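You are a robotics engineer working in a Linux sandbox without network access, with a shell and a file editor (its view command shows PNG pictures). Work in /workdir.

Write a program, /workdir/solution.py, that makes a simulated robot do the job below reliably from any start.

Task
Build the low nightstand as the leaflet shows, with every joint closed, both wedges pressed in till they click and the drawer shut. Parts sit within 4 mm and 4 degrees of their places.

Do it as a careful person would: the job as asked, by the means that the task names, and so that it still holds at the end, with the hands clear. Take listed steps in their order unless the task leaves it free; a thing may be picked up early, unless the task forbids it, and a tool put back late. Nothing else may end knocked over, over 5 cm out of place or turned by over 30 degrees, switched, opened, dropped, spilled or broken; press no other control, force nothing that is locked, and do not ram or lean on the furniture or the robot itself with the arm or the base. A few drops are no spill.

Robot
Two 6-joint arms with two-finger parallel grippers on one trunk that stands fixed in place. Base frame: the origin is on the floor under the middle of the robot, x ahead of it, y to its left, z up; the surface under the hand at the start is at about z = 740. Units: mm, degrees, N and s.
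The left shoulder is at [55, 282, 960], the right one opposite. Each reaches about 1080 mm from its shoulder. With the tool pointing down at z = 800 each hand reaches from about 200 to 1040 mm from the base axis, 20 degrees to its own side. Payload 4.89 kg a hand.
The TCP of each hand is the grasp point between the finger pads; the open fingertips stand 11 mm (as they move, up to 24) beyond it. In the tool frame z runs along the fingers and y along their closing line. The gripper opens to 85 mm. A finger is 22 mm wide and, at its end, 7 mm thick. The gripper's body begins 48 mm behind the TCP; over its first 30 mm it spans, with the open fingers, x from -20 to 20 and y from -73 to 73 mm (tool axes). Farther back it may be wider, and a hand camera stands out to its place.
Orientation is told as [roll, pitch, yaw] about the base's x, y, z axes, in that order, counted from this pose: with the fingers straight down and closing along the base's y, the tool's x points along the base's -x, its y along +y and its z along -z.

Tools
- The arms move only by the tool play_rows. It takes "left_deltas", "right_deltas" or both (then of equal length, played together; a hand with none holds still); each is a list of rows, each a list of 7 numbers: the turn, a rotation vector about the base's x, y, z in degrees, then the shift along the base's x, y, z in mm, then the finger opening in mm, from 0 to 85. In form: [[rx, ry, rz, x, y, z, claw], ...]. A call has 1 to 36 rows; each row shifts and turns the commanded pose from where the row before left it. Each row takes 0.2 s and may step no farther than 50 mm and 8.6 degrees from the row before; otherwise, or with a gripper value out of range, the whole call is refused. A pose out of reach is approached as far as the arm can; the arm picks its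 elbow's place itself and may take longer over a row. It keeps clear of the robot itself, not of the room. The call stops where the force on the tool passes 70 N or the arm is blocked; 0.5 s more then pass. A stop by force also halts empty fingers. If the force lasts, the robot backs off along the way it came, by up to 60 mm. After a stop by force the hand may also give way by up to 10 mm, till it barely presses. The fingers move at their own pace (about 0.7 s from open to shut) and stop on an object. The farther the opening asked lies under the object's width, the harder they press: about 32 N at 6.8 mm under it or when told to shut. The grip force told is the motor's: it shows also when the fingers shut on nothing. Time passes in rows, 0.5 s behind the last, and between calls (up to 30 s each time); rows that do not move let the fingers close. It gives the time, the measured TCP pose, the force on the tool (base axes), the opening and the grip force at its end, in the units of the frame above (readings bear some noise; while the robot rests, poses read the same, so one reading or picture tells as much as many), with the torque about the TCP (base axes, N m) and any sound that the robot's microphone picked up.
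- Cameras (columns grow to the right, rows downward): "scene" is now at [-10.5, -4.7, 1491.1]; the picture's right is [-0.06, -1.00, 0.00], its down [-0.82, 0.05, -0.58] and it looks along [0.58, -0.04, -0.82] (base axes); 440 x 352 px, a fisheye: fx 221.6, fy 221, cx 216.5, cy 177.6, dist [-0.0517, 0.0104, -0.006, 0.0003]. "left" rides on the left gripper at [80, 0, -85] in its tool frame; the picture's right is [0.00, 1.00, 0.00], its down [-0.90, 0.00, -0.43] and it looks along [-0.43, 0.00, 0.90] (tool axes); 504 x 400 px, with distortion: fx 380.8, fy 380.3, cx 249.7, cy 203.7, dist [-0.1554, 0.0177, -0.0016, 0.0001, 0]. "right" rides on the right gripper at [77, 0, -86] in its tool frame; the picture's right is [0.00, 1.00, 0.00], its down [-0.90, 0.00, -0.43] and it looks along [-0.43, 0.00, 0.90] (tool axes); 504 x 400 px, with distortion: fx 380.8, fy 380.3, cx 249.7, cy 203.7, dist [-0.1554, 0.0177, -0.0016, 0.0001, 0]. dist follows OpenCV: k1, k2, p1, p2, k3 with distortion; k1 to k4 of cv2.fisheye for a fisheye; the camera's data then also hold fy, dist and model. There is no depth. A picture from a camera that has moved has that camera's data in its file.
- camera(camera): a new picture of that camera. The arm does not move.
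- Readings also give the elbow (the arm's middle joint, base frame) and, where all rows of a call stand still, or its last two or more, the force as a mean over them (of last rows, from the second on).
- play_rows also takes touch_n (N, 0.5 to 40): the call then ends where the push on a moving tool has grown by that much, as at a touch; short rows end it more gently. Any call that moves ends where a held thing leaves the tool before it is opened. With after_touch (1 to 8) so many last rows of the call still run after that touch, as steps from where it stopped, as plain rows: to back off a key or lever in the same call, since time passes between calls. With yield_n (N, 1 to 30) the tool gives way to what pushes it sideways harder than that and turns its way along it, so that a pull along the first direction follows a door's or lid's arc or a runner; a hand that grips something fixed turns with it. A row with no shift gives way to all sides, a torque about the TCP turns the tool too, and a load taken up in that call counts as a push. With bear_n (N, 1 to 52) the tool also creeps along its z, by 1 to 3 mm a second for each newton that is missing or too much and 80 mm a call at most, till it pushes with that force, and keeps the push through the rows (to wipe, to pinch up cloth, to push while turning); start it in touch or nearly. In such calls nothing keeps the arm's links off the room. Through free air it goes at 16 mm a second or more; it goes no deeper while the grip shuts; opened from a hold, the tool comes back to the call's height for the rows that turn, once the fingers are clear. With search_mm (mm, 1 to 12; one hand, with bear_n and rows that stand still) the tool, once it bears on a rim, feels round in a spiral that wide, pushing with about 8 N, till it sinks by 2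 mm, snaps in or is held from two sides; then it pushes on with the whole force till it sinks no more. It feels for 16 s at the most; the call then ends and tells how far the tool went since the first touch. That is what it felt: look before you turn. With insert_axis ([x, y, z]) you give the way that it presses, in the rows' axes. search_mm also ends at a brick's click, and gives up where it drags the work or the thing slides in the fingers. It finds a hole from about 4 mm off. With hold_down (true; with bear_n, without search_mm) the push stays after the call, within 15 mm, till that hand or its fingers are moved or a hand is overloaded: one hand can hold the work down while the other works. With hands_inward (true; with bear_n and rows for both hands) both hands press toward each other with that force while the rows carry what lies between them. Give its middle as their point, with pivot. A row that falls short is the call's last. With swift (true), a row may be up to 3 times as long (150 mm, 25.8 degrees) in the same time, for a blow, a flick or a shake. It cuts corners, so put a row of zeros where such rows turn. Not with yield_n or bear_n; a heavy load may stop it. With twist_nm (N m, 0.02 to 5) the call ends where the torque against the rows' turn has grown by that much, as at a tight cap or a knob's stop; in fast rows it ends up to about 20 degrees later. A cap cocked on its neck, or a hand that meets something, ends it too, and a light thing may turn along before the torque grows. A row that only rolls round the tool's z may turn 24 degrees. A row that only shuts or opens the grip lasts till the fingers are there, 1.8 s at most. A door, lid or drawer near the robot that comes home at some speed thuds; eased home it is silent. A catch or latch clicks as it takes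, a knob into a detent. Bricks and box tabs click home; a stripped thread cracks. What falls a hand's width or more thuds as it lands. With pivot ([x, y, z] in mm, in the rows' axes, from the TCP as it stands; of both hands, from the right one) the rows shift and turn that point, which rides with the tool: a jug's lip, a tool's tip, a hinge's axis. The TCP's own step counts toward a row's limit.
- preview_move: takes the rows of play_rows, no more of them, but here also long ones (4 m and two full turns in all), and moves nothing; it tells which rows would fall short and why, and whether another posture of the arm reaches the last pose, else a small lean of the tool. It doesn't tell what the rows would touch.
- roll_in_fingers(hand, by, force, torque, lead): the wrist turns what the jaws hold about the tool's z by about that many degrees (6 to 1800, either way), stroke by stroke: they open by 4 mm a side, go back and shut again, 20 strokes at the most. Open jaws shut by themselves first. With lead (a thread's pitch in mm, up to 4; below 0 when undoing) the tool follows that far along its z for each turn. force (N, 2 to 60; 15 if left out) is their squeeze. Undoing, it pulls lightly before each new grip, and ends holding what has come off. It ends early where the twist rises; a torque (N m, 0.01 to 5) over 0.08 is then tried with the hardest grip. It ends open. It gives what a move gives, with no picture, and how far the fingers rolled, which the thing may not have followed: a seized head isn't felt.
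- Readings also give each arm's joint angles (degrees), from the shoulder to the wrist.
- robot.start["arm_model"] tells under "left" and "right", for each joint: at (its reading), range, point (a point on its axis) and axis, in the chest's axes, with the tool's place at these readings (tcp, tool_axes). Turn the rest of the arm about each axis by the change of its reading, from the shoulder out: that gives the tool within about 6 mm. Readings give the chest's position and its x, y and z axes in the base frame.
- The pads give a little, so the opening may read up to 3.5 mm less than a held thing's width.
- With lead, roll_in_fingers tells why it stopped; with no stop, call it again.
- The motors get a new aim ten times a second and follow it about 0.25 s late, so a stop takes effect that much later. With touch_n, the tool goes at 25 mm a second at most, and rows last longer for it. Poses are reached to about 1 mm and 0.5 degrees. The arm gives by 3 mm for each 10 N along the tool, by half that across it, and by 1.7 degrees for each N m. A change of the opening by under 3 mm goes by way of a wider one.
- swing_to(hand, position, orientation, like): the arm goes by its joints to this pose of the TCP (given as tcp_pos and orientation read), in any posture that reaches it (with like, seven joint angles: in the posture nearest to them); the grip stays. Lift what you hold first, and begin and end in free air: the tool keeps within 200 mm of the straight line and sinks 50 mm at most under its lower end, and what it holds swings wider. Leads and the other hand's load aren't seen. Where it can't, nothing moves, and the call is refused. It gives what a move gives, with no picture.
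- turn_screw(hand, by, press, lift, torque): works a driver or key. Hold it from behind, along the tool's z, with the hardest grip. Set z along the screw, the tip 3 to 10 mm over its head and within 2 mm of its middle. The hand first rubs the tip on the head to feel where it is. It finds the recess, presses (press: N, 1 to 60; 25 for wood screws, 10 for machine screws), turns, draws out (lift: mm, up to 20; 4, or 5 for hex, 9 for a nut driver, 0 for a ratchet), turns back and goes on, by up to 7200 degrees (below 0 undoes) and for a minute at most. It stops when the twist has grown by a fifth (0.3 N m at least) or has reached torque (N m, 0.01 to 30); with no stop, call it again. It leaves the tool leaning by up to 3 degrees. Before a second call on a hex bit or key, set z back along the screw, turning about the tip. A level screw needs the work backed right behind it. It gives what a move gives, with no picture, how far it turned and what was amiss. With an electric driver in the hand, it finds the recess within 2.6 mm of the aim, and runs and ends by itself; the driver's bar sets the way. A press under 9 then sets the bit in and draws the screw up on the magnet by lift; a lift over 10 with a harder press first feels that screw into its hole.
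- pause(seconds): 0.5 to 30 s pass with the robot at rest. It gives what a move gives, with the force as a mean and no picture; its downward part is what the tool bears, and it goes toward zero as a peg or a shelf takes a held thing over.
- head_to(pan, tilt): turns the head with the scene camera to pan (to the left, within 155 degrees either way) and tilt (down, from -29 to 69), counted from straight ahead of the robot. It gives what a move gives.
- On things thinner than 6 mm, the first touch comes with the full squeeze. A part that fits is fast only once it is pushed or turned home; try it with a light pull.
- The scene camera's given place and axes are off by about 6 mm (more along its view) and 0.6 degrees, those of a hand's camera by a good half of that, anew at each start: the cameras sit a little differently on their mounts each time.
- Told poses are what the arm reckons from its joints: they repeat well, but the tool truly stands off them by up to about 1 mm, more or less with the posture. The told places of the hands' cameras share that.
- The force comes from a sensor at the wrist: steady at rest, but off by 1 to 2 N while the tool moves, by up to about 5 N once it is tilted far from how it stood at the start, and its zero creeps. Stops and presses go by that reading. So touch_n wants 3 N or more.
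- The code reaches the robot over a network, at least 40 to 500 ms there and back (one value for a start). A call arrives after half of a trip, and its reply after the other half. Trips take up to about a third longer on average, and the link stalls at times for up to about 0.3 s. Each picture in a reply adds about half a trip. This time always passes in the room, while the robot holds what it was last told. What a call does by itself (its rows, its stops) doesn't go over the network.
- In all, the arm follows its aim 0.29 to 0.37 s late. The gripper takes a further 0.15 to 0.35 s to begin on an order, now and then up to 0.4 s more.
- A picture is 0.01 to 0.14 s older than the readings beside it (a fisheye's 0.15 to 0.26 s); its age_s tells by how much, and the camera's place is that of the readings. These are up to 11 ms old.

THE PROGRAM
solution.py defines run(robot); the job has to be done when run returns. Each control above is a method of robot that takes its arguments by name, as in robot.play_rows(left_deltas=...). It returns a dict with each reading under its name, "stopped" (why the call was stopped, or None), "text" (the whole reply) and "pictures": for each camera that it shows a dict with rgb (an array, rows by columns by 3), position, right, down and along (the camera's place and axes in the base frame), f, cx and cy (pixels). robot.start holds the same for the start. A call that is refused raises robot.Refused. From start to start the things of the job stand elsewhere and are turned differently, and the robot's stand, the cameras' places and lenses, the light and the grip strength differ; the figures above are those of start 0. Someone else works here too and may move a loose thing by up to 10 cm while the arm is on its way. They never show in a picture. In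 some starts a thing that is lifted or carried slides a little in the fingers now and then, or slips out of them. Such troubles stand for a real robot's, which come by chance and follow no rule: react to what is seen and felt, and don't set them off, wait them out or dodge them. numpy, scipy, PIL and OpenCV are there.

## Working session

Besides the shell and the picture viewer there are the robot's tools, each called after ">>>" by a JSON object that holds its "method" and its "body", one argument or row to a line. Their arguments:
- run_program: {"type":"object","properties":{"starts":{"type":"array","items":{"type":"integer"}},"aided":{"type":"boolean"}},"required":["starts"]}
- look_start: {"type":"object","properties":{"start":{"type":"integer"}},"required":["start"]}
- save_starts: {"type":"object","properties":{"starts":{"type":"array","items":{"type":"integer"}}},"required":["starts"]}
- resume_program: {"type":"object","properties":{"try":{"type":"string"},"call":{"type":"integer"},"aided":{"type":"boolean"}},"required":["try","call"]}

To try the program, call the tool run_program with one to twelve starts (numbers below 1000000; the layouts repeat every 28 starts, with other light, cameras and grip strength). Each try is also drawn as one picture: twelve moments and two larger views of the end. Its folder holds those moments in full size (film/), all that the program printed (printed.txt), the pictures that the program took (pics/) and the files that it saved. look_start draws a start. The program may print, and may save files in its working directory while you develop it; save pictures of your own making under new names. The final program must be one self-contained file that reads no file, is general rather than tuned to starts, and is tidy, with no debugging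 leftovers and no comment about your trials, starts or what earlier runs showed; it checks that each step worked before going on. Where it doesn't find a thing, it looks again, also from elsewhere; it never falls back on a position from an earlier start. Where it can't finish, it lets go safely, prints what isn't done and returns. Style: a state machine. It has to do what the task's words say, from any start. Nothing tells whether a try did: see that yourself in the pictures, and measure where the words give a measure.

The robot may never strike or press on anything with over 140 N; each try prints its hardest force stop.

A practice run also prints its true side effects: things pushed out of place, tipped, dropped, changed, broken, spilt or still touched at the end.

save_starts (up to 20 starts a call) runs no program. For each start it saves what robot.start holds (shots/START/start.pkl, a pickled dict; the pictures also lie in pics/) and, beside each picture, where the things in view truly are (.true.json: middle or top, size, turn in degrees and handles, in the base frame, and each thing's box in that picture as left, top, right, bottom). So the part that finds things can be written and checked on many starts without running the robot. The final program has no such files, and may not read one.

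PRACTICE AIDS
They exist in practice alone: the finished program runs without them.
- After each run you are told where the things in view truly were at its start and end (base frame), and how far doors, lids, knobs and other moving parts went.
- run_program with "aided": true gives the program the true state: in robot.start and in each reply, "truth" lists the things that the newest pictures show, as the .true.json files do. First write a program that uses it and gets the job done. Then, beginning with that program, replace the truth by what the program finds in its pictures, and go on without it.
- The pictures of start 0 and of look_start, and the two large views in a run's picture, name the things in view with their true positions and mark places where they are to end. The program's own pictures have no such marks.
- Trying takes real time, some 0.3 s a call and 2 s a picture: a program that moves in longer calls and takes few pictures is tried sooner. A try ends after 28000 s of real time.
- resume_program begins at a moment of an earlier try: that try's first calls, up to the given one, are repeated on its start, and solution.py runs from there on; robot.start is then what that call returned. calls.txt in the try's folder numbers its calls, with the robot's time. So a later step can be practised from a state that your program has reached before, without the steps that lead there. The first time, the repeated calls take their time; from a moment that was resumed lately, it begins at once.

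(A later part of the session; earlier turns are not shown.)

```bash
cd /workdir; cat src/z_machine.py src/j_joints.py
```

```text
# ---------------------------------------------------------------------------
# The state machine
# ---------------------------------------------------------------------------
State = enum.Enum("State", "SURVEY CHOOSE PLAN SLIDE PICK_UP SET_DOWN HAND_OVER JOIN CHECK PRESS TOW RECOVER FIND LEAVE END")
MOST_TROUBLES, MOST_STATES = 14, 120   # for one joint


class Builder:
    """Each state has a method of its name, which does its work and gives the next state."""

    def __init__(self, robot):
        self.bench = Bench(robot)
        self.joints = leaflet(self.bench)
        self.state, self.troubles, self.states = State.SURVEY, [], 0
        self.joint = self.part = self.path = self.step = self.grasps = None
        self.missing = {}   # things to be looked for, and how far from where they were

    def advance(self):
        self.states += 1
        if len(self.troubles) > MOST_TROUBLES or self.states > MOST_STATES:
            self.state = State.LEAVE
        try:
            self.state = getattr(self, self.state.name.lower())()
        except Trouble as trouble:
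            print(f"{self.state.name}: {trouble}")
            self.troubles.append((self.state, trouble))
            self.state = State.RECOVER

    def survey(self):
        survey(self.bench)
        return State.CHOOSE

    def choose(self):
        """Settles what is next: a joint, or the towing of the base, or a part that is in the way of that."""
        bench, open_joints = self.bench, [joint for joint in self.joints if not joint.closed]
        if not open_joints:
            return State.LEAVE
        self.joint, self.path, bench.attempt = open_joints[0], None, None
        if self.joint.part:
            return State.CHECK
        held = [hand.load for hand in bench.hands if hand.load]
        post, sites = self.joints[0].part, [POST_SITE] * (not self.joints[1].closed) + [SITE]
        if post and off_site(post, sites[0]) > (2 if self.joints[2].closed and len(self.troubles) < 4 else 1):
            legs = [towing_path(bench, post, start, site) for start, site in zip([bench.base.pose, *sites], sites)]
            ways = {part: legs[0] if part.shape is POST else sum(legs, []) for part in bench.loose()}
            self.path, parts = legs[0], held or [part for part in ways if is_in_the_way(part, ways[part])]
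            if not parts:
                return State.TOW
            self.part = min(parts, key=lambda part: part.middle[0])
            self.path = ways[self.part]
        elif held:
            self.part, self.path = held[0], None if held[0].shape is self.joint.shape else [bench.base.pose]
        elif self.part not in bench.loose(self.joint.shape):
            self.part = min(bench.loose(self.joint.shape), key=lambda part: abs(part.middle[1]))
        self.joint = next(joint for joint in open_joints if joint.shape is self.part.shape)
        return State.PLAN

    def plan(self):
        """Settles the next thing to do with the part."""
        bench, part, joint = self.bench, self.part, self.joint
        transfer = Clearing(bench, part, self.path) if self.path else Transfer(bench, part)
        self.grasps, self.step = transfer.grasps, None
        if not transfer.held:
            if self.path and part.shape is not POST:
                self.step = best_slide(bench, part, transfer.slide_cost)
            elif joint is self.joints[0] and joint.costs(transfer, transfer.any).min() > 4:
                self.step = best_slide(bench, bench.base, functools.partial(cost_with_base_slid, transfer, joint))
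            if not self.step and not np.isfinite(transfer.present()).any():
                self.step = best_slide(bench, part, Transfer(bench, part).slide_cost)
            if self.step:
                return State.SLIDE
        costs = None if self.path else joint.costs(transfer, transfer.any)
        self.step = transfer.aside(joint) if self.path else transfer.first_step(costs.min(0))
        if self.step is None:
            raise Trouble(f"there is no way to get the {part.name} to its place")
        if not transfer.held:
            return State.PICK_UP
        if self.step.station is None:
            part.local = part.local @ inv(joint.turns[costs[:, self.step.hold[0], -1].argmin()])
            return State.JOIN
        return State.SET_DOWN if self.step.taken is None else State.HAND_OVER

    def slide(self):
        slide(*self.step)
        return State.CHOOSE

    def pick_up(self):
        side, grasp = self.step.hold
        pick_up(self.bench.hands[side], self.part, self.grasps.poses[grasp], self.grasps.widths[grasp])
        return State.PLAN

    def set_down(self):
        set_down(self.part.carrier, self.step.station)
        return State.CHOOSE

    def hand_over(self):
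        grasp = self.step.taken
        hand_over(self.part.carrier, self.step.station, self.grasps.poses[grasp], self.grasps.widths[grasp])
        return State.PLAN

    def join(self):
        self.joint.make(self.part.carrier)
        return State.CHECK

    def check(self):
        joint = self.joint
        joint.inspect()
        if joint.in_line(joint.part, 4):
            if joint.is_home():
                joint.closed, self.troubles, self.states, self.bench.failed = True, [], 0, []
                return State.CHOOSE
            if joint.presses < 3:
                return State.PRESS
        self.reopen(joint.part)
        raise Trouble(f"the {joint.name} does not sit as it should")

    def reopen(self, part):
        """Takes a part for loose again."""
        for joint in self.joints:
            if joint.part is part:
                joint.part, joint.closed = None, False
        part.pass_to(None)

    def press(self):
        self.joint.press()
        return State.CHECK

    def tow(self):
        tow(self.bench, self.joints[0].part, self.path)
        return State.CHOOSE

    def recover(self):
        """Gets the hands clear, and notes what has to be looked for or done in another way."""
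        bench, (state, trouble) = self.bench, self.troubles[-1]
        if isinstance(trouble, Slipped):
            if state is State.JOIN and self.joint.in_line(trouble.thing, 8):
                trouble.thing.pass_to(bench.base)
                self.joint.receive(trouble.thing)
            else:
                self.missing[trouble.thing] = 200
        elif isinstance(trouble, Lost):
            thing = trouble.thing
            if thing.carrier is bench.base and state is State.CHECK and thing is self.joint.part:
                self.reopen(thing)
            if not isinstance(thing.carrier, Hand):
                self.missing[thing.carrier or thing] = 120
        elif state in (State.PICK_UP, State.SLIDE) and not isinstance(trouble, NoWay) and self.part.carrier is None:
            self.missing[self.part] = 120
        if bench.attempt and not isinstance(trouble, Slipped):
            bench.failed.append(bench.attempt)
        for hand in bench.hands:
            hand.retreat()
        return State.SURVEY if state is State.SURVEY else State.FIND

    def find(self):
        if not self.missing:
            return State.CHOOSE
        thing, reach = next(iter(self.missing.items()))
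        before = thing.pose
        find_again(self.bench, thing, reach)
        if thing.strayed(before) > 15:
            self.bench.failed = []
        del self.missing[thing]
        return State.FIND

    def leave(self):
        """Lets go of what is still held, takes the hands away and tells what is not done."""
        for hand in self.bench.hands:
            for action in (lay_aside, lower_and_let_go, Hand.park):
                try:
                    action(hand)
                except Trouble as trouble:
                    print(f"LEAVE: {trouble}")
        undone = [joint.name for joint in self.joints if not joint.closed]
        print("Not done: " + ", ".join(undone) if undone else "The nightstand is built.")
        return State.END


def run(robot):
    builder = Builder(robot)
    while builder.state is not State.END:
        builder.advance()


# ---------------------------------------------------------------------------
# The joints, in the base's frame
# ---------------------------------------------------------------------------
class Joint:
    """The place of one part in the nightstand, and the way of putting it there."""
    shape = None
    turns = [np.eye(4)]   # the turns that leave the part the same
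    inward = -Z           # the direction in which it goes home
    way = ()              # shifts from the seat: where the hand lets go, places it passes, where it starts
    entry = ()            # the shift at which the part is about to meet its mates
    tips = ()             # the points of the part that have to find their way in
    play = (1, 1, 4)      # and by how much they may miss it
    lead = 10             # how far from the entry it has surely found its way
    probes = [(1.4 * x, 1.4 * y, 0) for x, y in ((1, 0), (-1, 0), (0, 1), (0, -1), (1, 1), (-1, -1), (1, -1), (-1, 1))]
    pushes = (8, 16)      # the forces with which the hand tries to bring it in
    drop = 2.5            # how far it may be short of its depth when it is let go
    button = ()           # the point at which it is pressed home
    press_force = 20      # and how hard

    def __init__(self, bench, name, seat, mates=()):
        self.bench, self.name, self.seat, self.mates = bench, name, seat, mates
        self.part, self.presses, self.closed = None, 0, False

    def preference(self, grasps):
        """Costs of grasps that do not suit the joint."""
        return 0.0

    def guides(self):
        """The things that the part goes into, with their leeway."""
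        return {mate.part: SEATED for mate in self.mates} or {self.bench.base: SETTLED}

    def aim(self, by=(0, 0, 0)):
        """The seat so shifted, where the mates as last seen put it."""
        nominal = shift(*by) @ self.seat
        tips = place(nominal, self.tips)
        errors = [mate.part.local @ inv(mate.seat) for mate in self.mates if mate.part] or [np.eye(4)]
        if len(errors) == 1:
            middle, found, yaw = tips.mean(0), place(errors[0], tips.mean(0)), heading(errors[0])
        else:
            nearest = [tips[norm(tips[:, :2] - mate.seat[:2, 3], axis=1).argmin()] for mate in self.mates]
            ends = np.array([place(error, tip) for error, tip in zip(errors, nearest)])
            middle, found = np.mean(nearest, 0), ends.mean(0)
            yaw = np.degrees(np.cross(unit(nearest[1] - nearest[0]), unit(ends[1] - ends[0]))[2])
        return self.bench.base.pose @ shift(*found) @ spin(Z, yaw) @ shift(*-middle) @ nominal

    def costs(self, transfer, among):
        """For each of the part's turns, the costs of making the joint with each hold."""
        among = among + self.preference(transfer.grasps)
        return np.array([among + transfer.along([self.aim(by) @ same for by in self.way], among)
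                         + transfer.rolling(self.aim() @ same) for same in self.turns])

    def error(self, part, by=(0, 0, 0)):
        """How far the part's tips are from the seat so shifted, in the base's axes."""
        return (place(part.pose, self.tips) - place(self.aim(by), self.tips)) @ self.bench.base.pose[:3, :3]

    def short(self, part, by=(0, 0, 0)):
        """How far the part has yet to go to the seat so shifted."""
        return -(self.error(part, by) @ self.inward).min()

    def in_line(self, part, by):
        """Whether the part is within so many mm of its way in."""
        errors = self.error(part)
        return (norm(np.cross(errors, self.inward), axis=1).max() < by and gap(part.pose, self.aim())[1] < 1.5 * by
                and self.short(part) < norm(self.entry) + by - 4)

    def question(self, part, spread, scales):
        return Question({part: spread, **self.guides()}, self.bench.things, place(part.pose, self.tips),
                        self.bench.base.pose[:3, :3].T / np.array(scales)[:, None])

    def measure(self, hand):
        """Finds how the held part stands to its mates, with the other hand's camera too if need be."""
        part, views = hand.load, check_hold(hand)
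        question = self.question(part, HELD, self.play)
        for view in views:
            question.add(view)
        views += look_into(question, [hand.other], 0.7, 2)
        confirm(views, part, HELD, enough=WELL_SHOWN)
        confirm_all(views, question.spreads)
        tools = [hand.tool_for(self.aim(by)) for by in np.linspace(self.entry, self.way[0], 8)]
        if Space(hand.arm, self.bench.solids([part]), part.clamped).tool_clearance(tools).min() < -1:
            raise NoWay(f"the {part.name} has shifted too far in the {hand.side} hand")
        beside = Space(hand.arm, hand.other.solids(), 85, part)
        if beside.tool_clearance(tools + [tools[-1] @ shift(z=-BACK_OFF)]).min() < SAFE_GAP:
            hand.other.park()

    def align(self, hand, by):
        """Brings the held part to the seat so shifted, to within the arm's finest steps."""
        aim = self.aim(by)
        hand.glide(hand.tool_for(aim), 5)
        for _ in range(4):
            pose = hand.load.pose
            askew = np.abs(turn_vector(aim[:3, :3] @ pose[:3, :3].T)).max() > 0.36
            off = (place(aim, self.tips) - place(pose, self.tips)).mean(0)
            if not askew and np.abs(off).max() < 0.62:
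                return
            hand.glide(hand.tool_for(aim if askew else moved(pose, off * (np.abs(off) > 0.5))), 5)

    def make(self, hand):
        """Puts the held part in and lets go of it."""
        part = hand.load
        hand.approach(hand.tool_for(self.aim(self.way[-1])))
        for _ in range(3):
            self.measure(hand)
            self.align(hand, self.entry)
            start = hand.pose
            if self.feel_way_in(hand, part) and self.insert(hand, part):
                break
            hand.glide(start, 6)
        else:
            raise Trouble(f"the {self.name} does not go in")
        self.receive(part)
        let_go(hand, self.bench.base)

    def feel_way_in(self, hand, part):
        """Tries gently whether the part enters where it stands, or else a little beside that."""
        start, axes = hand.pose, self.bench.base.pose[:3, :3]
        for probe in ((0, 0, 0), *self.probes):
            if any(probe):
                hand.play([moved(hand.pose, -3 * axes @ self.inward), moved(start, axes @ (probe + self.inward))])
            self.advance(hand, self.lead + self.short(part, self.entry), 1.3, 4)
            if self.short(part, self.entry) < 2.5 - self.lead:
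                return True
        return False

    def receive(self, part):
        self.part, self.presses = part, 0

    def advance(self, hand, length, step, force):
        """Moves the hand inward till it has gone so far or pushes so hard."""
        return hand.line(moved(hand.pose, length * self.bench.base.pose[:3, :3] @ self.inward), step, touch_n=force)

    def insert(self, hand, part):
        """Moves the part in till it bears, and tells whether it is then as deep as it should be."""
        for push in self.pushes:
            if self.short(part, self.way[0]) > 1.5:
                self.advance(hand, self.short(part, self.way[0]) + 1 + push / 3, 4, push)
        return self.short(part, self.way[0]) < self.drop

    def inspect(self):
        """Finds how the part that was put in sits."""
        part, hand = self.part, min(self.bench.hands, key=lambda hand: gap(hand.pose, self.part.pose)[0])
        left_at = self.error(part).mean(0) @ self.inward
        part.pose = self.aim(self.inward * left_at * (self.inward[2] == 0))
        spread = np.array(ASKEW) + 5 * np.append(np.abs(self.inward), np.zeros(3))
        question, views = self.question(part, spread, (2, 2, 2) - np.abs(self.inward)), [hand.look()]
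        question.add(views[0])
        views += look_into(question, self.bench.hands, 0.7, 2)
        confirm(views, part, spread, [self.aim(-depth * self.inward) for depth in np.arange(0, norm(self.entry), 14)])
        confirm_all(views, question.spreads)

    def is_home(self):
        return self.short(self.part) < 2

    def press(self):
        """Presses the part home with the fingertips."""
        part, inward = self.part, self.bench.base.pose[:3, :3] @ self.inward
        self.presses += 1
        found = fingertips_on(self.bench, part, place(part.pose, self.button), inward, self.short(part) * inward)
        if not found:
            raise Trouble(f"no hand can press the {self.name} home")
        hand, tool = found
        hand.glide(come_before(hand, part, inv(part.pose) @ tool, 0, ASKEW), 10, touch_n=12)
        start = hand.pose
        self.push_home(hand, self.short(part) + 20)
        part.pose = moved(part.pose, inward * np.clip((hand.pose - start)[:3, 3] @ inward - 8, 0, self.short(part)))
        hand.glide(moved(hand.pose, -20 * inward), 10)
        hand.glide(hand.pose @ shift(z=-BACK_OFF), 15, touch_n=12)

    def push_home(self, hand, length):
        self.advance(hand, length + self.press_force / 3, 4, self.press_force)


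class PostJoint(Joint):
    shape, way, entry, tips = POST, [(0, 0, 0), (0, 0, 48)], (0, 0, 38), [(0, 0, -34)]
    drop, button = 14, (0, 0, 298)

    def preference(self, grasps):
        heights, upward = grasps.poses[:, 2, 3], grasps.poses[:, 2, 2]
        return np.where((heights < 140) & (upward < 0.05), np.maximum(heights - 80, 0) / 60, np.inf)


class BoardJoint(Joint):
    shape, tips = BOARD, [(0, -121.5, 0), (0, 121.5, 0)]
    turns = [np.eye(4), spin(Z, 180), shift(z=90) @ spin(X, 180), shift(z=90) @ spin(Y, 180)]
    play, drop, button = (0.7, 1.5, 4), 10, (0, 0, 90)
    probes = [(1.1, 0, 0), (-1.1, 0, 0), (0, 2, 0), (0, -2, 0), (2, 0, 0), (-2, 0, 0)]

    def __init__(self, bench, name, seat, mates):
        super().__init__(bench, name, seat, mates)
        depth = mates[0].seat[2, 3] + POST.solids[0, 2, 1] - seat[2, 3]
        self.way, self.entry = [(0, 0, 4), (0, 0, depth / 2), (0, 0, depth + 38)], (0, 0, depth + 4)


class ArmJoint(Joint):
    way, entry, tips = [(0, 0, 0), (0, 0, 34), (-12, 0, 40)], (0, 0, 32), [(0, 0, 0)]
    button = (-24, 0, 28)

    def __init__(self, bench, name, shape, post):
        super().__init__(bench, name, shift(*post.seat[:3, 3] + POST.solids[0, 2, 1] * Z), [post])
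        self.shape = shape


class WedgeJoint(Joint):
    shape, turns = WEDGE, [np.eye(4), spin(Z, 180)]
    way, entry, tips = [(0, 0, 4), (0, 0, 30)], (0, 0, 18.5), [(0, 0, 0)]
    pushes, drop, button, press_force = (6,), 5, (0, 0, 34), 40

    def make(self, hand):
        self.clicks_before = self.bench.clicks
        super().make(hand)

    def guides(self):
        arm = self.mates[0]
        return {arm.part: SEATED, arm.mates[0].part: SEATED}

    def is_home(self):
        """It has clicked, or it is at its depth and gives no further."""
        return self.bench.clicks > self.clicks_before or self.presses > 1 and self.short(self.part) < 1.2


class PanelJoint(Joint):
    shape, tips = PANEL, [(0, -122.5, 0), (0, 122.5, 0)]
    turns = [np.eye(4), spin(Z, 180), shift(z=14) @ spin(X, 180), shift(z=14) @ spin(Y, 180)]
    way, entry = [(0, 0, 0), (0, 0, 45)], (0, 0, 32)
    play, pushes, drop, button = (2.5, 1.5, 4), (5,), 6, (0, 0, 14)
    probes = [(0, 2, 0), (0, -2, 0), (3, 0, 0), (-3, 0, 0)]


class DrawerJoint(Joint):
    shape, tips, inward = DRAWER, [(195, -112.8, 0), (195, 112.8, 0)], X
    way, entry = [(-30, 0, 0), (-130, 0, 4), (-220, 0, 5)], (-203, 0, 5)
    play, pushes, drop, button = (5, 2, 3), (10,), 10, (-18, 0, 35)
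    lead, probes = 20, [(0, 0, 3), (0, 2, 0), (0, -2, 0), (0, 0, -3)]

    def insert(self, hand, part):
        if not super().insert(hand, part):
            return False
        hand.line(moved(hand.pose, -9 * Z), 2, touch_n=4)
        return True

    def push_home(self, hand, length):
        self.advance(hand, max(length - 20, 1), 4, 12)
        self.advance(hand, 22, 1.3, 7)


def leaflet(bench):
    """The joints in the order in which they are to be made."""
    posts = [PostJoint(bench, "right post", shift(110, -133, 38)),
             PostJoint(bench, "left post", shift(110, 133, 38) @ spin(Z, 180))]
    boards = [BoardJoint(bench, f"{name} back board", shift(110, 0, 38 + 90 * level), posts)
              for level, name in enumerate(("lowest", "middle", "top"))]
    arms = [ArmJoint(bench, "left side arm", LEFT_ARM, posts[1]), ArmJoint(bench, "right side arm", RIGHT_ARM, posts[0])]
    wedges = [WedgeJoint(bench, f"{side} wedge", shift(z=13.6) @ arm.seat, [arm]) for side, arm in zip(("left", "right"), arms)]
    return [*posts, *boards, *arms, *wedges, PanelJoint(bench, "top panel", shift(10, 0, 308), arms),
            DrawerJoint(bench, "drawer", shift(-106, 0, 235), arms)]
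```

```bash
cd /workdir; cat src/d_motion.py src/e_bench.py src/i_handling.py
```

```text
# ---------------------------------------------------------------------------
# Moving the hands
# ---------------------------------------------------------------------------
JOINT_SWEEP = np.array([16.0, 15, 10, 6, 5, 3])   # mm that the hand or its load moves for a degree
SAFE_GAP = 22.0


class Trouble(Exception):
    """A step did not work out."""


class NoWay(Trouble):
    """A pose cannot be got to; nothing has moved."""


class Slipped(Trouble):
    """What a hand held has left it."""

    def __init__(self, hand):
        super().__init__(f"the {hand.load.name} slipped out of the {hand.side} hand")
        self.thing, hand.load = hand.load, None
        self.thing.pass_to(None)


class Space:
    """The room that one arm has among given solids, with a given opening and perhaps a part in its hand."""

    def __init__(self, arm, obstacles, opening, load=None):
        self.arm, self.obstacles, self.load = arm, obstacles, load
        self.hand = hand_shape(round(opening))

    def clearance(self, joints, cap=SAFE_GAP):
        tools = self.arm.tools(joints)
        long, short = self.arm.links(joints)
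        front = [Solids.of(self.hand, tools), Solids.of(CAMERA_SHAPE, tools)]
        gaps = []
        if self.load:
            front.append(Solids.of(self.load.shape, tools @ self.load.local))
            gaps.append(front[-1].clearance(short, cap))
        gaps.append(Solids.joined(front).clearance(long, cap))
        gaps.append(Solids.joined([long, short, *front]).clearance(self.obstacles, cap))
        return np.min(gaps, 0)

    def tool_clearance(self, tools, cap=SAFE_GAP):
        """The clearance at tool poses; far below 0 where they are out of reach."""
        joints, slack = self.arm.joints(np.asarray(tools))
        out = np.full(len(joints), -99.0)
        if (slack > 0).any():
            out[slack > 0] = self.clearance(joints[slack > 0], cap)
        return out

    def burdens(self, joints):
        """How far the load's middle is outside the part of the table that would catch it (mm),
        and what share of the pads' hold its weight takes up."""
        if not self.load:
            return np.zeros((len(joints), 2))
        poses = self.arm.tools(joints) @ self.load.local
        middles = (poses @ np.append(self.load.shape.centroid, 1))[:, :2]
        return np.column_stack([np.maximum(TABLE.low[:2] + 80 - middles, middles - TABLE.high[:2] + 80).max(1).clip(0),
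                                np.abs(poses[:, 2, :3] @ self.twist).clip(0.45)])

    def twist(self):
        return grasps_of(self.load.shape).with_held(self.load).twists[-1]

    def _waypoints(self, start, goal, spread, random):
        """Joint angles a straight step away from the ends, and near and above the direct ways between them."""
        shares = random.uniform(-0.15, 1.15, (350, 1)).clip(0, 1)
        scatter = random.normal(0, 0.6, (350, 6)) * spread * random.uniform(0.1, 1, (350, 1))
        rises = random.uniform(0, 2 * spread, 350)
        nodes = start + shares * (goal - start) + scatter / JOINT_SWEEP
        nodes[:, 1] -= rises / 14
        ends = self.arm.tools(np.array([start, goal]))
        rounds = random.choice([-360, 360], 200) * (abs(goal[5] - start[5]) > 180)
        tools = [moved(blend(*ends, share), by[:3] + rise * Z) for (share,), by, rise in zip(shares[:200], scatter, rises)]
        tools = [frame(turn(Z * share * around) @ tool[:3, :3], tool[:3, 3]) for tool, (share,), around in zip(tools, shares, rounds)]
        nodes = random.permutation(np.vstack([nodes, self.arm.joints(np.array(tools))[0]]))
        retreats = [moved(end, length * unit(way + random.normal(0, spread / 600, 3))) for end in ends
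                    for way in (Z, -X, -end[:3, 2], Z - end[:3, 2] - X, Y, -Y) for length in (45, 60 + spread)]
        nodes = np.vstack([self.arm.joints(np.array(retreats))[0], nodes])
        return nodes[((nodes > JOINT_LOW) & (nodes < JOINT_HIGH)).all(1) & (nodes[:, 2] > 15)]

    def route(self, start, goal):
        """Corners of a free way through joint space, or None: the shortest way through a random roadmap."""
        ends = np.array([start, goal])
        end_gaps, burdens = self.clearance(ends), self.burdens(ends).max(0) + (25, 0.15)

        def free(joints):
            away = norm((joints[:, None] - ends) * JOINT_SWEEP, axis=2)
            needed = (end_gaps - 1.5 + 0.06 * np.maximum(away - 30, 0)).min(1).clip(None, SAFE_GAP - 2)
            return (self.clearance(joints) >= needed) & (self.burdens(joints) <= burdens).all(1)

        def passable(a, b):
            count = int(norm((b - a) * JOINT_SWEEP) / 16) + 2
            steps = np.linspace(a, b, count)
            return free(steps[2::5]).all() and free(steps).all() if count > 8 else free(steps).all()

        if passable(start, goal):
            return ends
        random, nodes, verdicts = np.random.default_rng(0), ends, {(0, 1): False}
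        for spread in (70, 140, 220, 300, 140, 220):
            fresh = self._waypoints(start, goal, spread, random)
            nodes = np.vstack([nodes, fresh[free(fresh)][:70]])
            lengths = np.triu(norm((nodes[:, None] - nodes) * JOINT_SWEEP, axis=2) + 30, 1) ** (1 + len(nodes) / 250)
            for edge, verdict in verdicts.items():
                lengths[edge] *= verdict
            for _ in range(120):
                before = dijkstra(lengths, False, 0, return_predecessors=True)[1]
                if before[1] < 0:
                    break
                way = [1]
                while way[-1]:
                    way.append(before[way[-1]])
                for edge in [tuple(sorted(pair)) for pair in zip(way, way[1:])]:
                    if edge not in verdicts:
                        verdicts[edge] = passable(*nodes[list(edge)])
                        lengths[edge] *= verdicts[edge]
                if all(verdicts[tuple(sorted(pair))] for pair in zip(way, way[1:])):
                    corners = [start]
                    while len(way) > 1:
                        way = way[:next(i for i, at in enumerate(way) if i == len(way) - 2 or passable(corners[-1], nodes[at])) + 1]
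                        corners.append(nodes[way[-1]])
                    return np.array(corners)
        return None


class Hand:
    """One arm with its gripper and camera."""

    def __init__(self, bench, side):
        self.bench, self.side, self.arm, self.load = bench, side, Arm(side), None
        self.bias, self.mount_error, self.sightings = np.zeros(3), np.zeros(6), []
        self.read(bench.robot.start)
        self.opening = min(self.width, 85.0)
        self.lens = View(bench.robot.start["pictures"][side])
        self._agree_with(self.lens)
        self.home = tool_at((500, 380, 1130) if side == "left" else (480, -600, 1130))

    def read(self, reply):
        position, angles, joints, width, force = [np.array(reply[f"{self.side}_{name}"], float) for name in (
            "tcp_pos", "orientation", "joint angles", "width", "wrist_force")]
        self.pose = frame(Rotation.from_euler("xyz", angles, degrees=True).as_matrix() @ TOOL_DOWN,
                          position + self.bias)
        self.joints, self.width, self.force = np.delete(joints, 2), float(width), force

    def _agree_with(self, view):
        """Finds the camera's told place on the hand, and the offset between the told places and the readings."""
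        rotation = self.pose[:3, :3]
        self.sightings.append((np.hstack([np.eye(3), rotation]), view.told[:3, 3] - self.pose[:3, 3] + self.bias,
                               rotation.T @ view.told[:3, :3]))
        slopes, offsets, turns = zip(*self.sightings)
        found = np.linalg.lstsq(np.vstack([*slopes, 0.3 * np.eye(3, 6)]), np.concatenate([*offsets, np.zeros(3)]), None)[0]
        self.bias, self.mount = found[:3], frame(Rotation.from_matrix(turns).mean().as_matrix(), found[3:])
        self.pose = view.told @ inv(self.mount)

    @property
    def other(self):
        return self.bench.left if self.side == "right" else self.bench.right

    def solids(self, joints=None, opening=None):
        """The whole arm as an obstacle, as it stands or at the given joint angles."""
        joints = (self.joints if joints is None else joints)[None]
        tools = self.arm.tools(joints)
        shapes = hand_shape(round(self.width if opening is None else opening)), CAMERA_SHAPE
        body = Solids.joined(self.arm.links(joints) + [Solids.of(shape, tools) for shape in shapes])
        return Solids(body.centres[0], body.axes[0], body.halves[0], body.radii[0])

    def screens(self, tool=None):
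        """The hand, and the arm as it stands, as (shape, pose) things that hide others."""
        screens = [(hand_shape(round(self.width), 2.0), self.pose if tool is None else tool)]
        if tool is None:
            links = Solids.joined(self.arm.links(self.joints[None]))
            screens += [(CAMERA_SHAPE, self.pose)] + [
                (Shape([np.outer(half + radius, (-1, 1))]), frame(axes, centre))
                for centre, axes, half, radius in zip(*[column[0, 2:] for column in links.over(1)])]
        return screens

    def space(self, opening=None, without=()):
        obstacles = Solids.joined([self.bench.solids([self.load, *without]), self.other.solids()])
        return Space(self.arm, obstacles, self.width if opening is None else opening, self.load)

    def play(self, poses, opening=None, **options):
        """Plays a row for each pose; tells why it was stopped, if it was."""
        if opening is not None:
            self.opening = float(np.clip(opening, 0, 85))
        rows = [[*map(float, turn_vector(b[:3, :3] @ a[:3, :3].T)), *map(float, b[:3, 3] - a[:3, 3]), self.opening]
                for a, b in zip([self.pose, *poses], poses)]
        for first in range(0, len(rows), 36):
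            stopped = self.bench.call("play_rows", **{self.side + "_deltas": rows[first:first + 36]}, **options)["stopped"]
            if self.load and self.width < max(self.load.held_width - 3.5, self.load.held_width / 2):
                raise Slipped(self)
            if stopped:
                return stopped
        return None

    def line(self, target, step=12.0, opening=None, **options):
        """A straight move of so many mm a row."""
        distance, angle = gap(self.pose, target)
        count = max(1, int(np.ceil(max(distance / step, angle / min(8, step / 3)))))
        return self.play([blend(self.pose, target, (i + 1) / count) for i in range(count)], opening, **options)

    def glide(self, target, step=12.0, opening=None, **options):
        """A straight move that is to meet nothing."""
        stopped = self.line(target, step, opening, **options)
        if stopped:
            raise Trouble(f"the {self.side} hand was stopped: {stopped}")

    def grip(self, opening):
        self.play([self.pose], opening)

    def travel(self, target, opening=None):
        """Goes to a pose by a free way, slowly where things are near."""
        goal, slack = self.arm.joints(target[None])
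        if slack[0] < -1.5:
            raise NoWay(f"a pose is out of the {self.side} hand's reach")
        space = self.space(max(self.width, opening or 0))
        corners = space.route(self.arm.joints(self.pose[None])[0][0], goal[0]) if space.clearance(goal)[0] > -2 else None
        if corners is None:
            raise NoWay(f"the {self.side} hand has no free way")
        poses = []
        for a, b in zip(corners, corners[1:]):
            joints = np.linspace(a, b, int(norm((b - a) * JOINT_SWEEP) / 4) + 2)
            tools = self.arm.tools(joints)
            shifts = norm(np.diff(tools[:, :3, 3], axis=0), axis=1)
            turns = norm(turn_vector(tools[1:, :3, :3] @ tools[:-1, :3, :3].swapaxes(1, 2)), axis=1)
            pace = np.interp(space.clearance(joints[1:], 50), [5, 50], [0.3, 1]) * (0.75 if self.load else 1)
            rows = np.append(0, np.cumsum(np.maximum(shifts / 46, turns / 8) / pace))
            count = int(np.ceil(rows[-1])) + 1
            marks = np.linspace(0, rows[-1], count + 1)[1:]
            if count > 2:
                marks = np.interp(np.arange(1, count + 1), [0, 1, count - 1, count], [0, 0.5, rows[-1] - 0.5, rows[-1]])
            poses += list(self.arm.tools(a + np.interp(marks, rows, np.linspace(0, 1, len(rows)))[:, None] * (b - a)))
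        stopped = self.play(poses[:-1] + [target], opening)
        if stopped or gap(self.pose, target)[0] > 8:
            raise Trouble(f"the {self.side} hand did not get where it should: {stopped}")

    def approach(self, target, opening=None):
        """Travels to where a piece of work begins, with the other hand out of the way."""
        self.other.park()
        self.bench.attempt = self, target
        self.travel(target, opening)

    def misgivings(self, tools):
        """Costs for tool poses that are like those from which a piece of work has failed."""
        return sum(3.0 * (norm(tools[:, :3, 3] - failed[:3, 3], axis=1) < 85)
                   * ((tools[:, :3, :3] * failed[:3, :3]).sum((1, 2)) > 2.96)
                   for hand, failed in self.bench.failed if hand is self)

    def park(self):
        if not self.load and gap(self.pose, self.home)[0] > 20:
            self.travel(self.home)

    def retreat(self):
        """Draws back from whatever the hand may be touching."""
        if not self.load and 2 < self.width and self.opening == 0:
            self.grip(self.width + 12)
        ways = [unit(way) for way in (-self.pose[:3, 2], Z, Z - self.pose[:3, 2], -X)]
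        gaps = [self.space().tool_clearance([moved(self.pose, length * way) for length in (0, 10, 25, 45)]) for way in ways]
        best = int(np.argmax([row.sum() for row in gaps]))
        if gaps[best][0] < 15 and gaps[best][-1] > gaps[best][0]:
            self.line(moved(self.pose, 45 * ways[best]), 8, touch_n=25)

    def tool_for(self, pose):
        """The tool pose that brings the load to this pose."""
        return pose @ inv(self.load.local)

    def view_from(self, tool):
        """What the camera would have in view with the tool at this pose."""
        view = self.lens.from_pose(tool @ self.mount @ small_move(self.mount_error))
        view.screens = self.screens(tool) + self.other.screens()
        return view

    def look(self):
        view = View(self.bench.call("camera", camera=self.side)["pictures"][self.side], self)
        self._agree_with(view)
        view.screens = self.screens(self.pose) + self.other.screens()
        return view


class Bench:
    """The robot's hands and what is known of the things before them."""

    def __init__(self, robot):
        self.robot = robot
        self.left, self.right = self.hands = Hand(self, "left"), Hand(self, "right")
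        self.furniture = [Thing("table", TABLE, np.eye(4)), Thing("backdrop", BACKDROP, np.eye(4))]
        self.things, self.base = [], None
        self.attempt, self.failed = None, []   # (hand, pose) at the start of the latest piece of work, and of failed ones
        self.clicks = 0

    def call(self, control, **arguments):
        try:
            reply = getattr(self.robot, control)(**arguments)
        except self.robot.Refused as refusal:
            raise Trouble(f"{control} was refused: {refusal}") from refusal
        self.clicks += bool(re.search("heard.*(click|snap)", reply["text"]))
        if "left_tcp_pos" in reply:
            for hand in self.hands:
                hand.read(reply)
        return reply

    def solids(self, without=()):
        return Solids.joined([Solids.of(thing.shape, thing.pose)
                              for thing in self.furniture + self.things if thing not in without])

    def loose(self, shape=None):
        """The parts that are not yet built in."""
        return [thing for thing in self.things if thing.shape not in (BASE, RACK, WEDGE_BLOCK)
                and thing.carrier is not self.base and shape in (None, thing.shape)]


# ---------------------------------------------------------------------------
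# Picking up, putting down and passing on
# ---------------------------------------------------------------------------
def roomy_opening(hand, tool, width, without=()):
    """The widest of a few openings with which the fingers can go to the tool pose or leave it."""
    tools = [tool @ shift(z=-back) for back in (0, 15, 30)]
    for spare in (26, 16):
        obstacles = hand.bench.solids(without)
        if Space(hand.arm, obstacles, width + spare).tool_clearance(tools, 5).min() >= 3:
            return width + spare
    return width + FINGER_GAP


def come_before(hand, part, grasp, opening, spread):
    """Brings the hand to just short of a pose in the part's frame, and after a last look tells where that pose is."""
    before = part.pose
    hand.approach(before @ grasp @ shift(z=-BACK_OFF), opening)
    if not isinstance(part.carrier, Hand):
        confirm([hand.look()], part, spread, enough=FAIRLY_SHOWN)
    tool = part.pose @ grasp
    distance, angle = gap(tool, before @ grasp)
    if distance > 14 or angle > 7:
        part.pose = before
        raise Lost(part)
    if distance > 3 or angle > 2:
        hand.glide(tool @ shift(z=-BACK_OFF), 8)
    return tool


def take(hand, part, grasp, width, spread=SETTLED):
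    """Closes the hand on a part."""
    opening = roomy_opening(hand, part.pose @ grasp, width)
    hand.glide(come_before(hand, part, grasp, opening, spread), 8, touch_n=12)
    hand.grip(0)
    if not width - 4 < hand.width < width + 2.5:
        raise Trouble(f"the {hand.side} hand did not get hold of the {part.name}")
    part.clamped, part.held_width = width, hand.width


def attach(hand, part, grasp):
    """Notes that a part goes with the hand from now on; the pads have centred it and squared it up."""
    off = inv(hand.pose) @ part.pose @ grasp
    part.carrier, hand.load = hand, part
    part.local = small_move(np.append(off[:3, 3], turn_vector(off[:3, :3])) * (1, 0, 1, 0, 1, 0)) @ inv(grasp)


def pick_up(hand, part, grasp, width):
    take(hand, part, grasp, width, SETTLED if is_level(part) else ASKEW)
    part.rested = part.pose
    attach(hand, part, grasp)
    hand.glide(moved(hand.pose, LIFT * Z), 8)
    check_hold(hand, True)


def check_hold(hand, doubted=False):
    """Looks how the part sits between the pads. The other hand's camera helps if the part shows poorly,
    or if its place is doubted and this hand's camera cannot settle that."""
    part, things, views, before = hand.load, hand.bench.things, [hand.look()], hand.load.pose
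    question = Question({part: UNSURE}, things, place(part.pose, [part.shape.low, part.shape.high]), np.eye(3) / 6)
    if refit(views, part, HELD, things)[1] > FAIRLY_SHOWN and part.strayed(before) < 6:
        if not doubted:
            return views
        question.add(views[0])
    part.pose = before
    views += look_into(question, [hand.other], 1, 1, (330, 450, 600))
    confirm(views, part, HELD)
    return views


def let_go(hand, carrier=None):
    """Opens the hand and draws it back from the part."""
    part = hand.load
    part.pass_to(carrier)
    hand.load = None
    withdraw(hand, part.clamped)


def withdraw(hand, width):
    hand.grip(roomy_opening(hand, hand.pose, width))
    hand.glide(hand.pose @ shift(z=-BACK_OFF), 12)


def set_down(hand, pose):
    part = hand.load
    hand.approach(hand.tool_for(moved(pose, LIFT * Z)))
    check_hold(hand)
    hand.glide(hand.tool_for(moved(pose, 12 * Z)), 8)
    if not hand.line(hand.tool_for(moved(pose, -8 * Z)), 3, touch_n=4):
        raise Trouble(f"the {part.name} met no surface")
    part.pose, part.rested = pose, None
    let_go(hand)
    confirm([hand.look()], part, SETTLED, enough=FAIRLY_SHOWN)


def lay_aside(hand):
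    """Puts what the hand holds down on some free place."""
    if hand.load:
        transfer = Transfer(hand.bench, hand.load)
        costs, moves = transfer.regrasps(transfer.present(), transfer.any, kinds=[True])
        if moves:
            set_down(hand, moves[best_of(costs)].station)


def lower_and_let_go(hand):
    """Lowers what the hand holds onto whatever is under it."""
    if hand.load:
        hand.line(moved(hand.pose, (TABLE_Z - 5 - hand.load.corners[:, 2].min()) * Z), 5, touch_n=5)
        let_go(hand)


def hand_over(giver, pose, grasp, width):
    part, taker = giver.load, giver.other
    giver.approach(giver.tool_for(pose))
    check_hold(giver)
    given = part.clamped
    take(taker, part, grasp, width)
    giver.load = None
    attach(taker, part, grasp)
    withdraw(giver, given)
    giver.park()
    check_hold(taker)


def slide(part, hand, tool, by):
    """Slides a part over the table under the fingertips."""
    hand.glide(come_before(hand, part, inv(part.pose) @ tool, 0, SETTLED), 10, touch_n=12)
    if not hand.line(moved(hand.pose, -24 * Z), 4, touch_n=12):
        raise Lost(part)
    before = hand.pose
    hand.line(moved(hand.pose, by), 8, bear_n=16 + DENSITY * part.shape.volume, insert_axis=[0, 0, -1])
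    part.pose = moved(part.pose, (hand.pose - before)[:3, 3] * (1, 1, 0))
    hand.glide(moved(hand.pose, 15 * Z), 8)
    hand.glide(hand.pose @ shift(z=-BACK_OFF), 15)
    confirm([hand.look()], part, RESTING)


def tow(bench, post, path):
    """Draws the base along the path by one of its posts, with whatever lies on it."""
    base = bench.base
    riders = [part for part in bench.loose() if rides(part.pose, part.shape)]
    try:
        for part in riders:
            part.pass_to(base)
        hand, grasp, width, path = towing_hold(bench, post, path)
        take(hand, post, grasp, width, SEATED)
        hold = inv(post.pose) @ moved(hand.pose, 1.5 * Z)
        twists = [post.local @ spin(Z, TOWING_GIVE * np.tanh(torque / 60)) @ hold
                  for torque in (0, *towing_torques(np.array(path), post)[1])]
        tools = [pose @ twist for pose, twist in zip(path, twists)]
        counts = [int(gap(a, b)[0] / 10 + gap(a, b)[1] / 3) + 1 for a, b in zip(tools, tools[1:])]
        stopped = hand.play([blend(a, b, (i + 1) / count) for a, b, count in zip(tools, tools[1:], counts) for i in range(count)])
        reached = hand.pose @ inv(twists[-1])
        base.pose = shift(*reached[:2, 3], TABLE_Z) @ spin(Z, heading(reached))
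    finally:
        for part in riders:
            part.pass_to(None)
    withdraw(hand, width)
    survey_base(bench, RESTING)
    if stopped:
        raise Trouble(f"towing the base was stopped: {stopped}")
```

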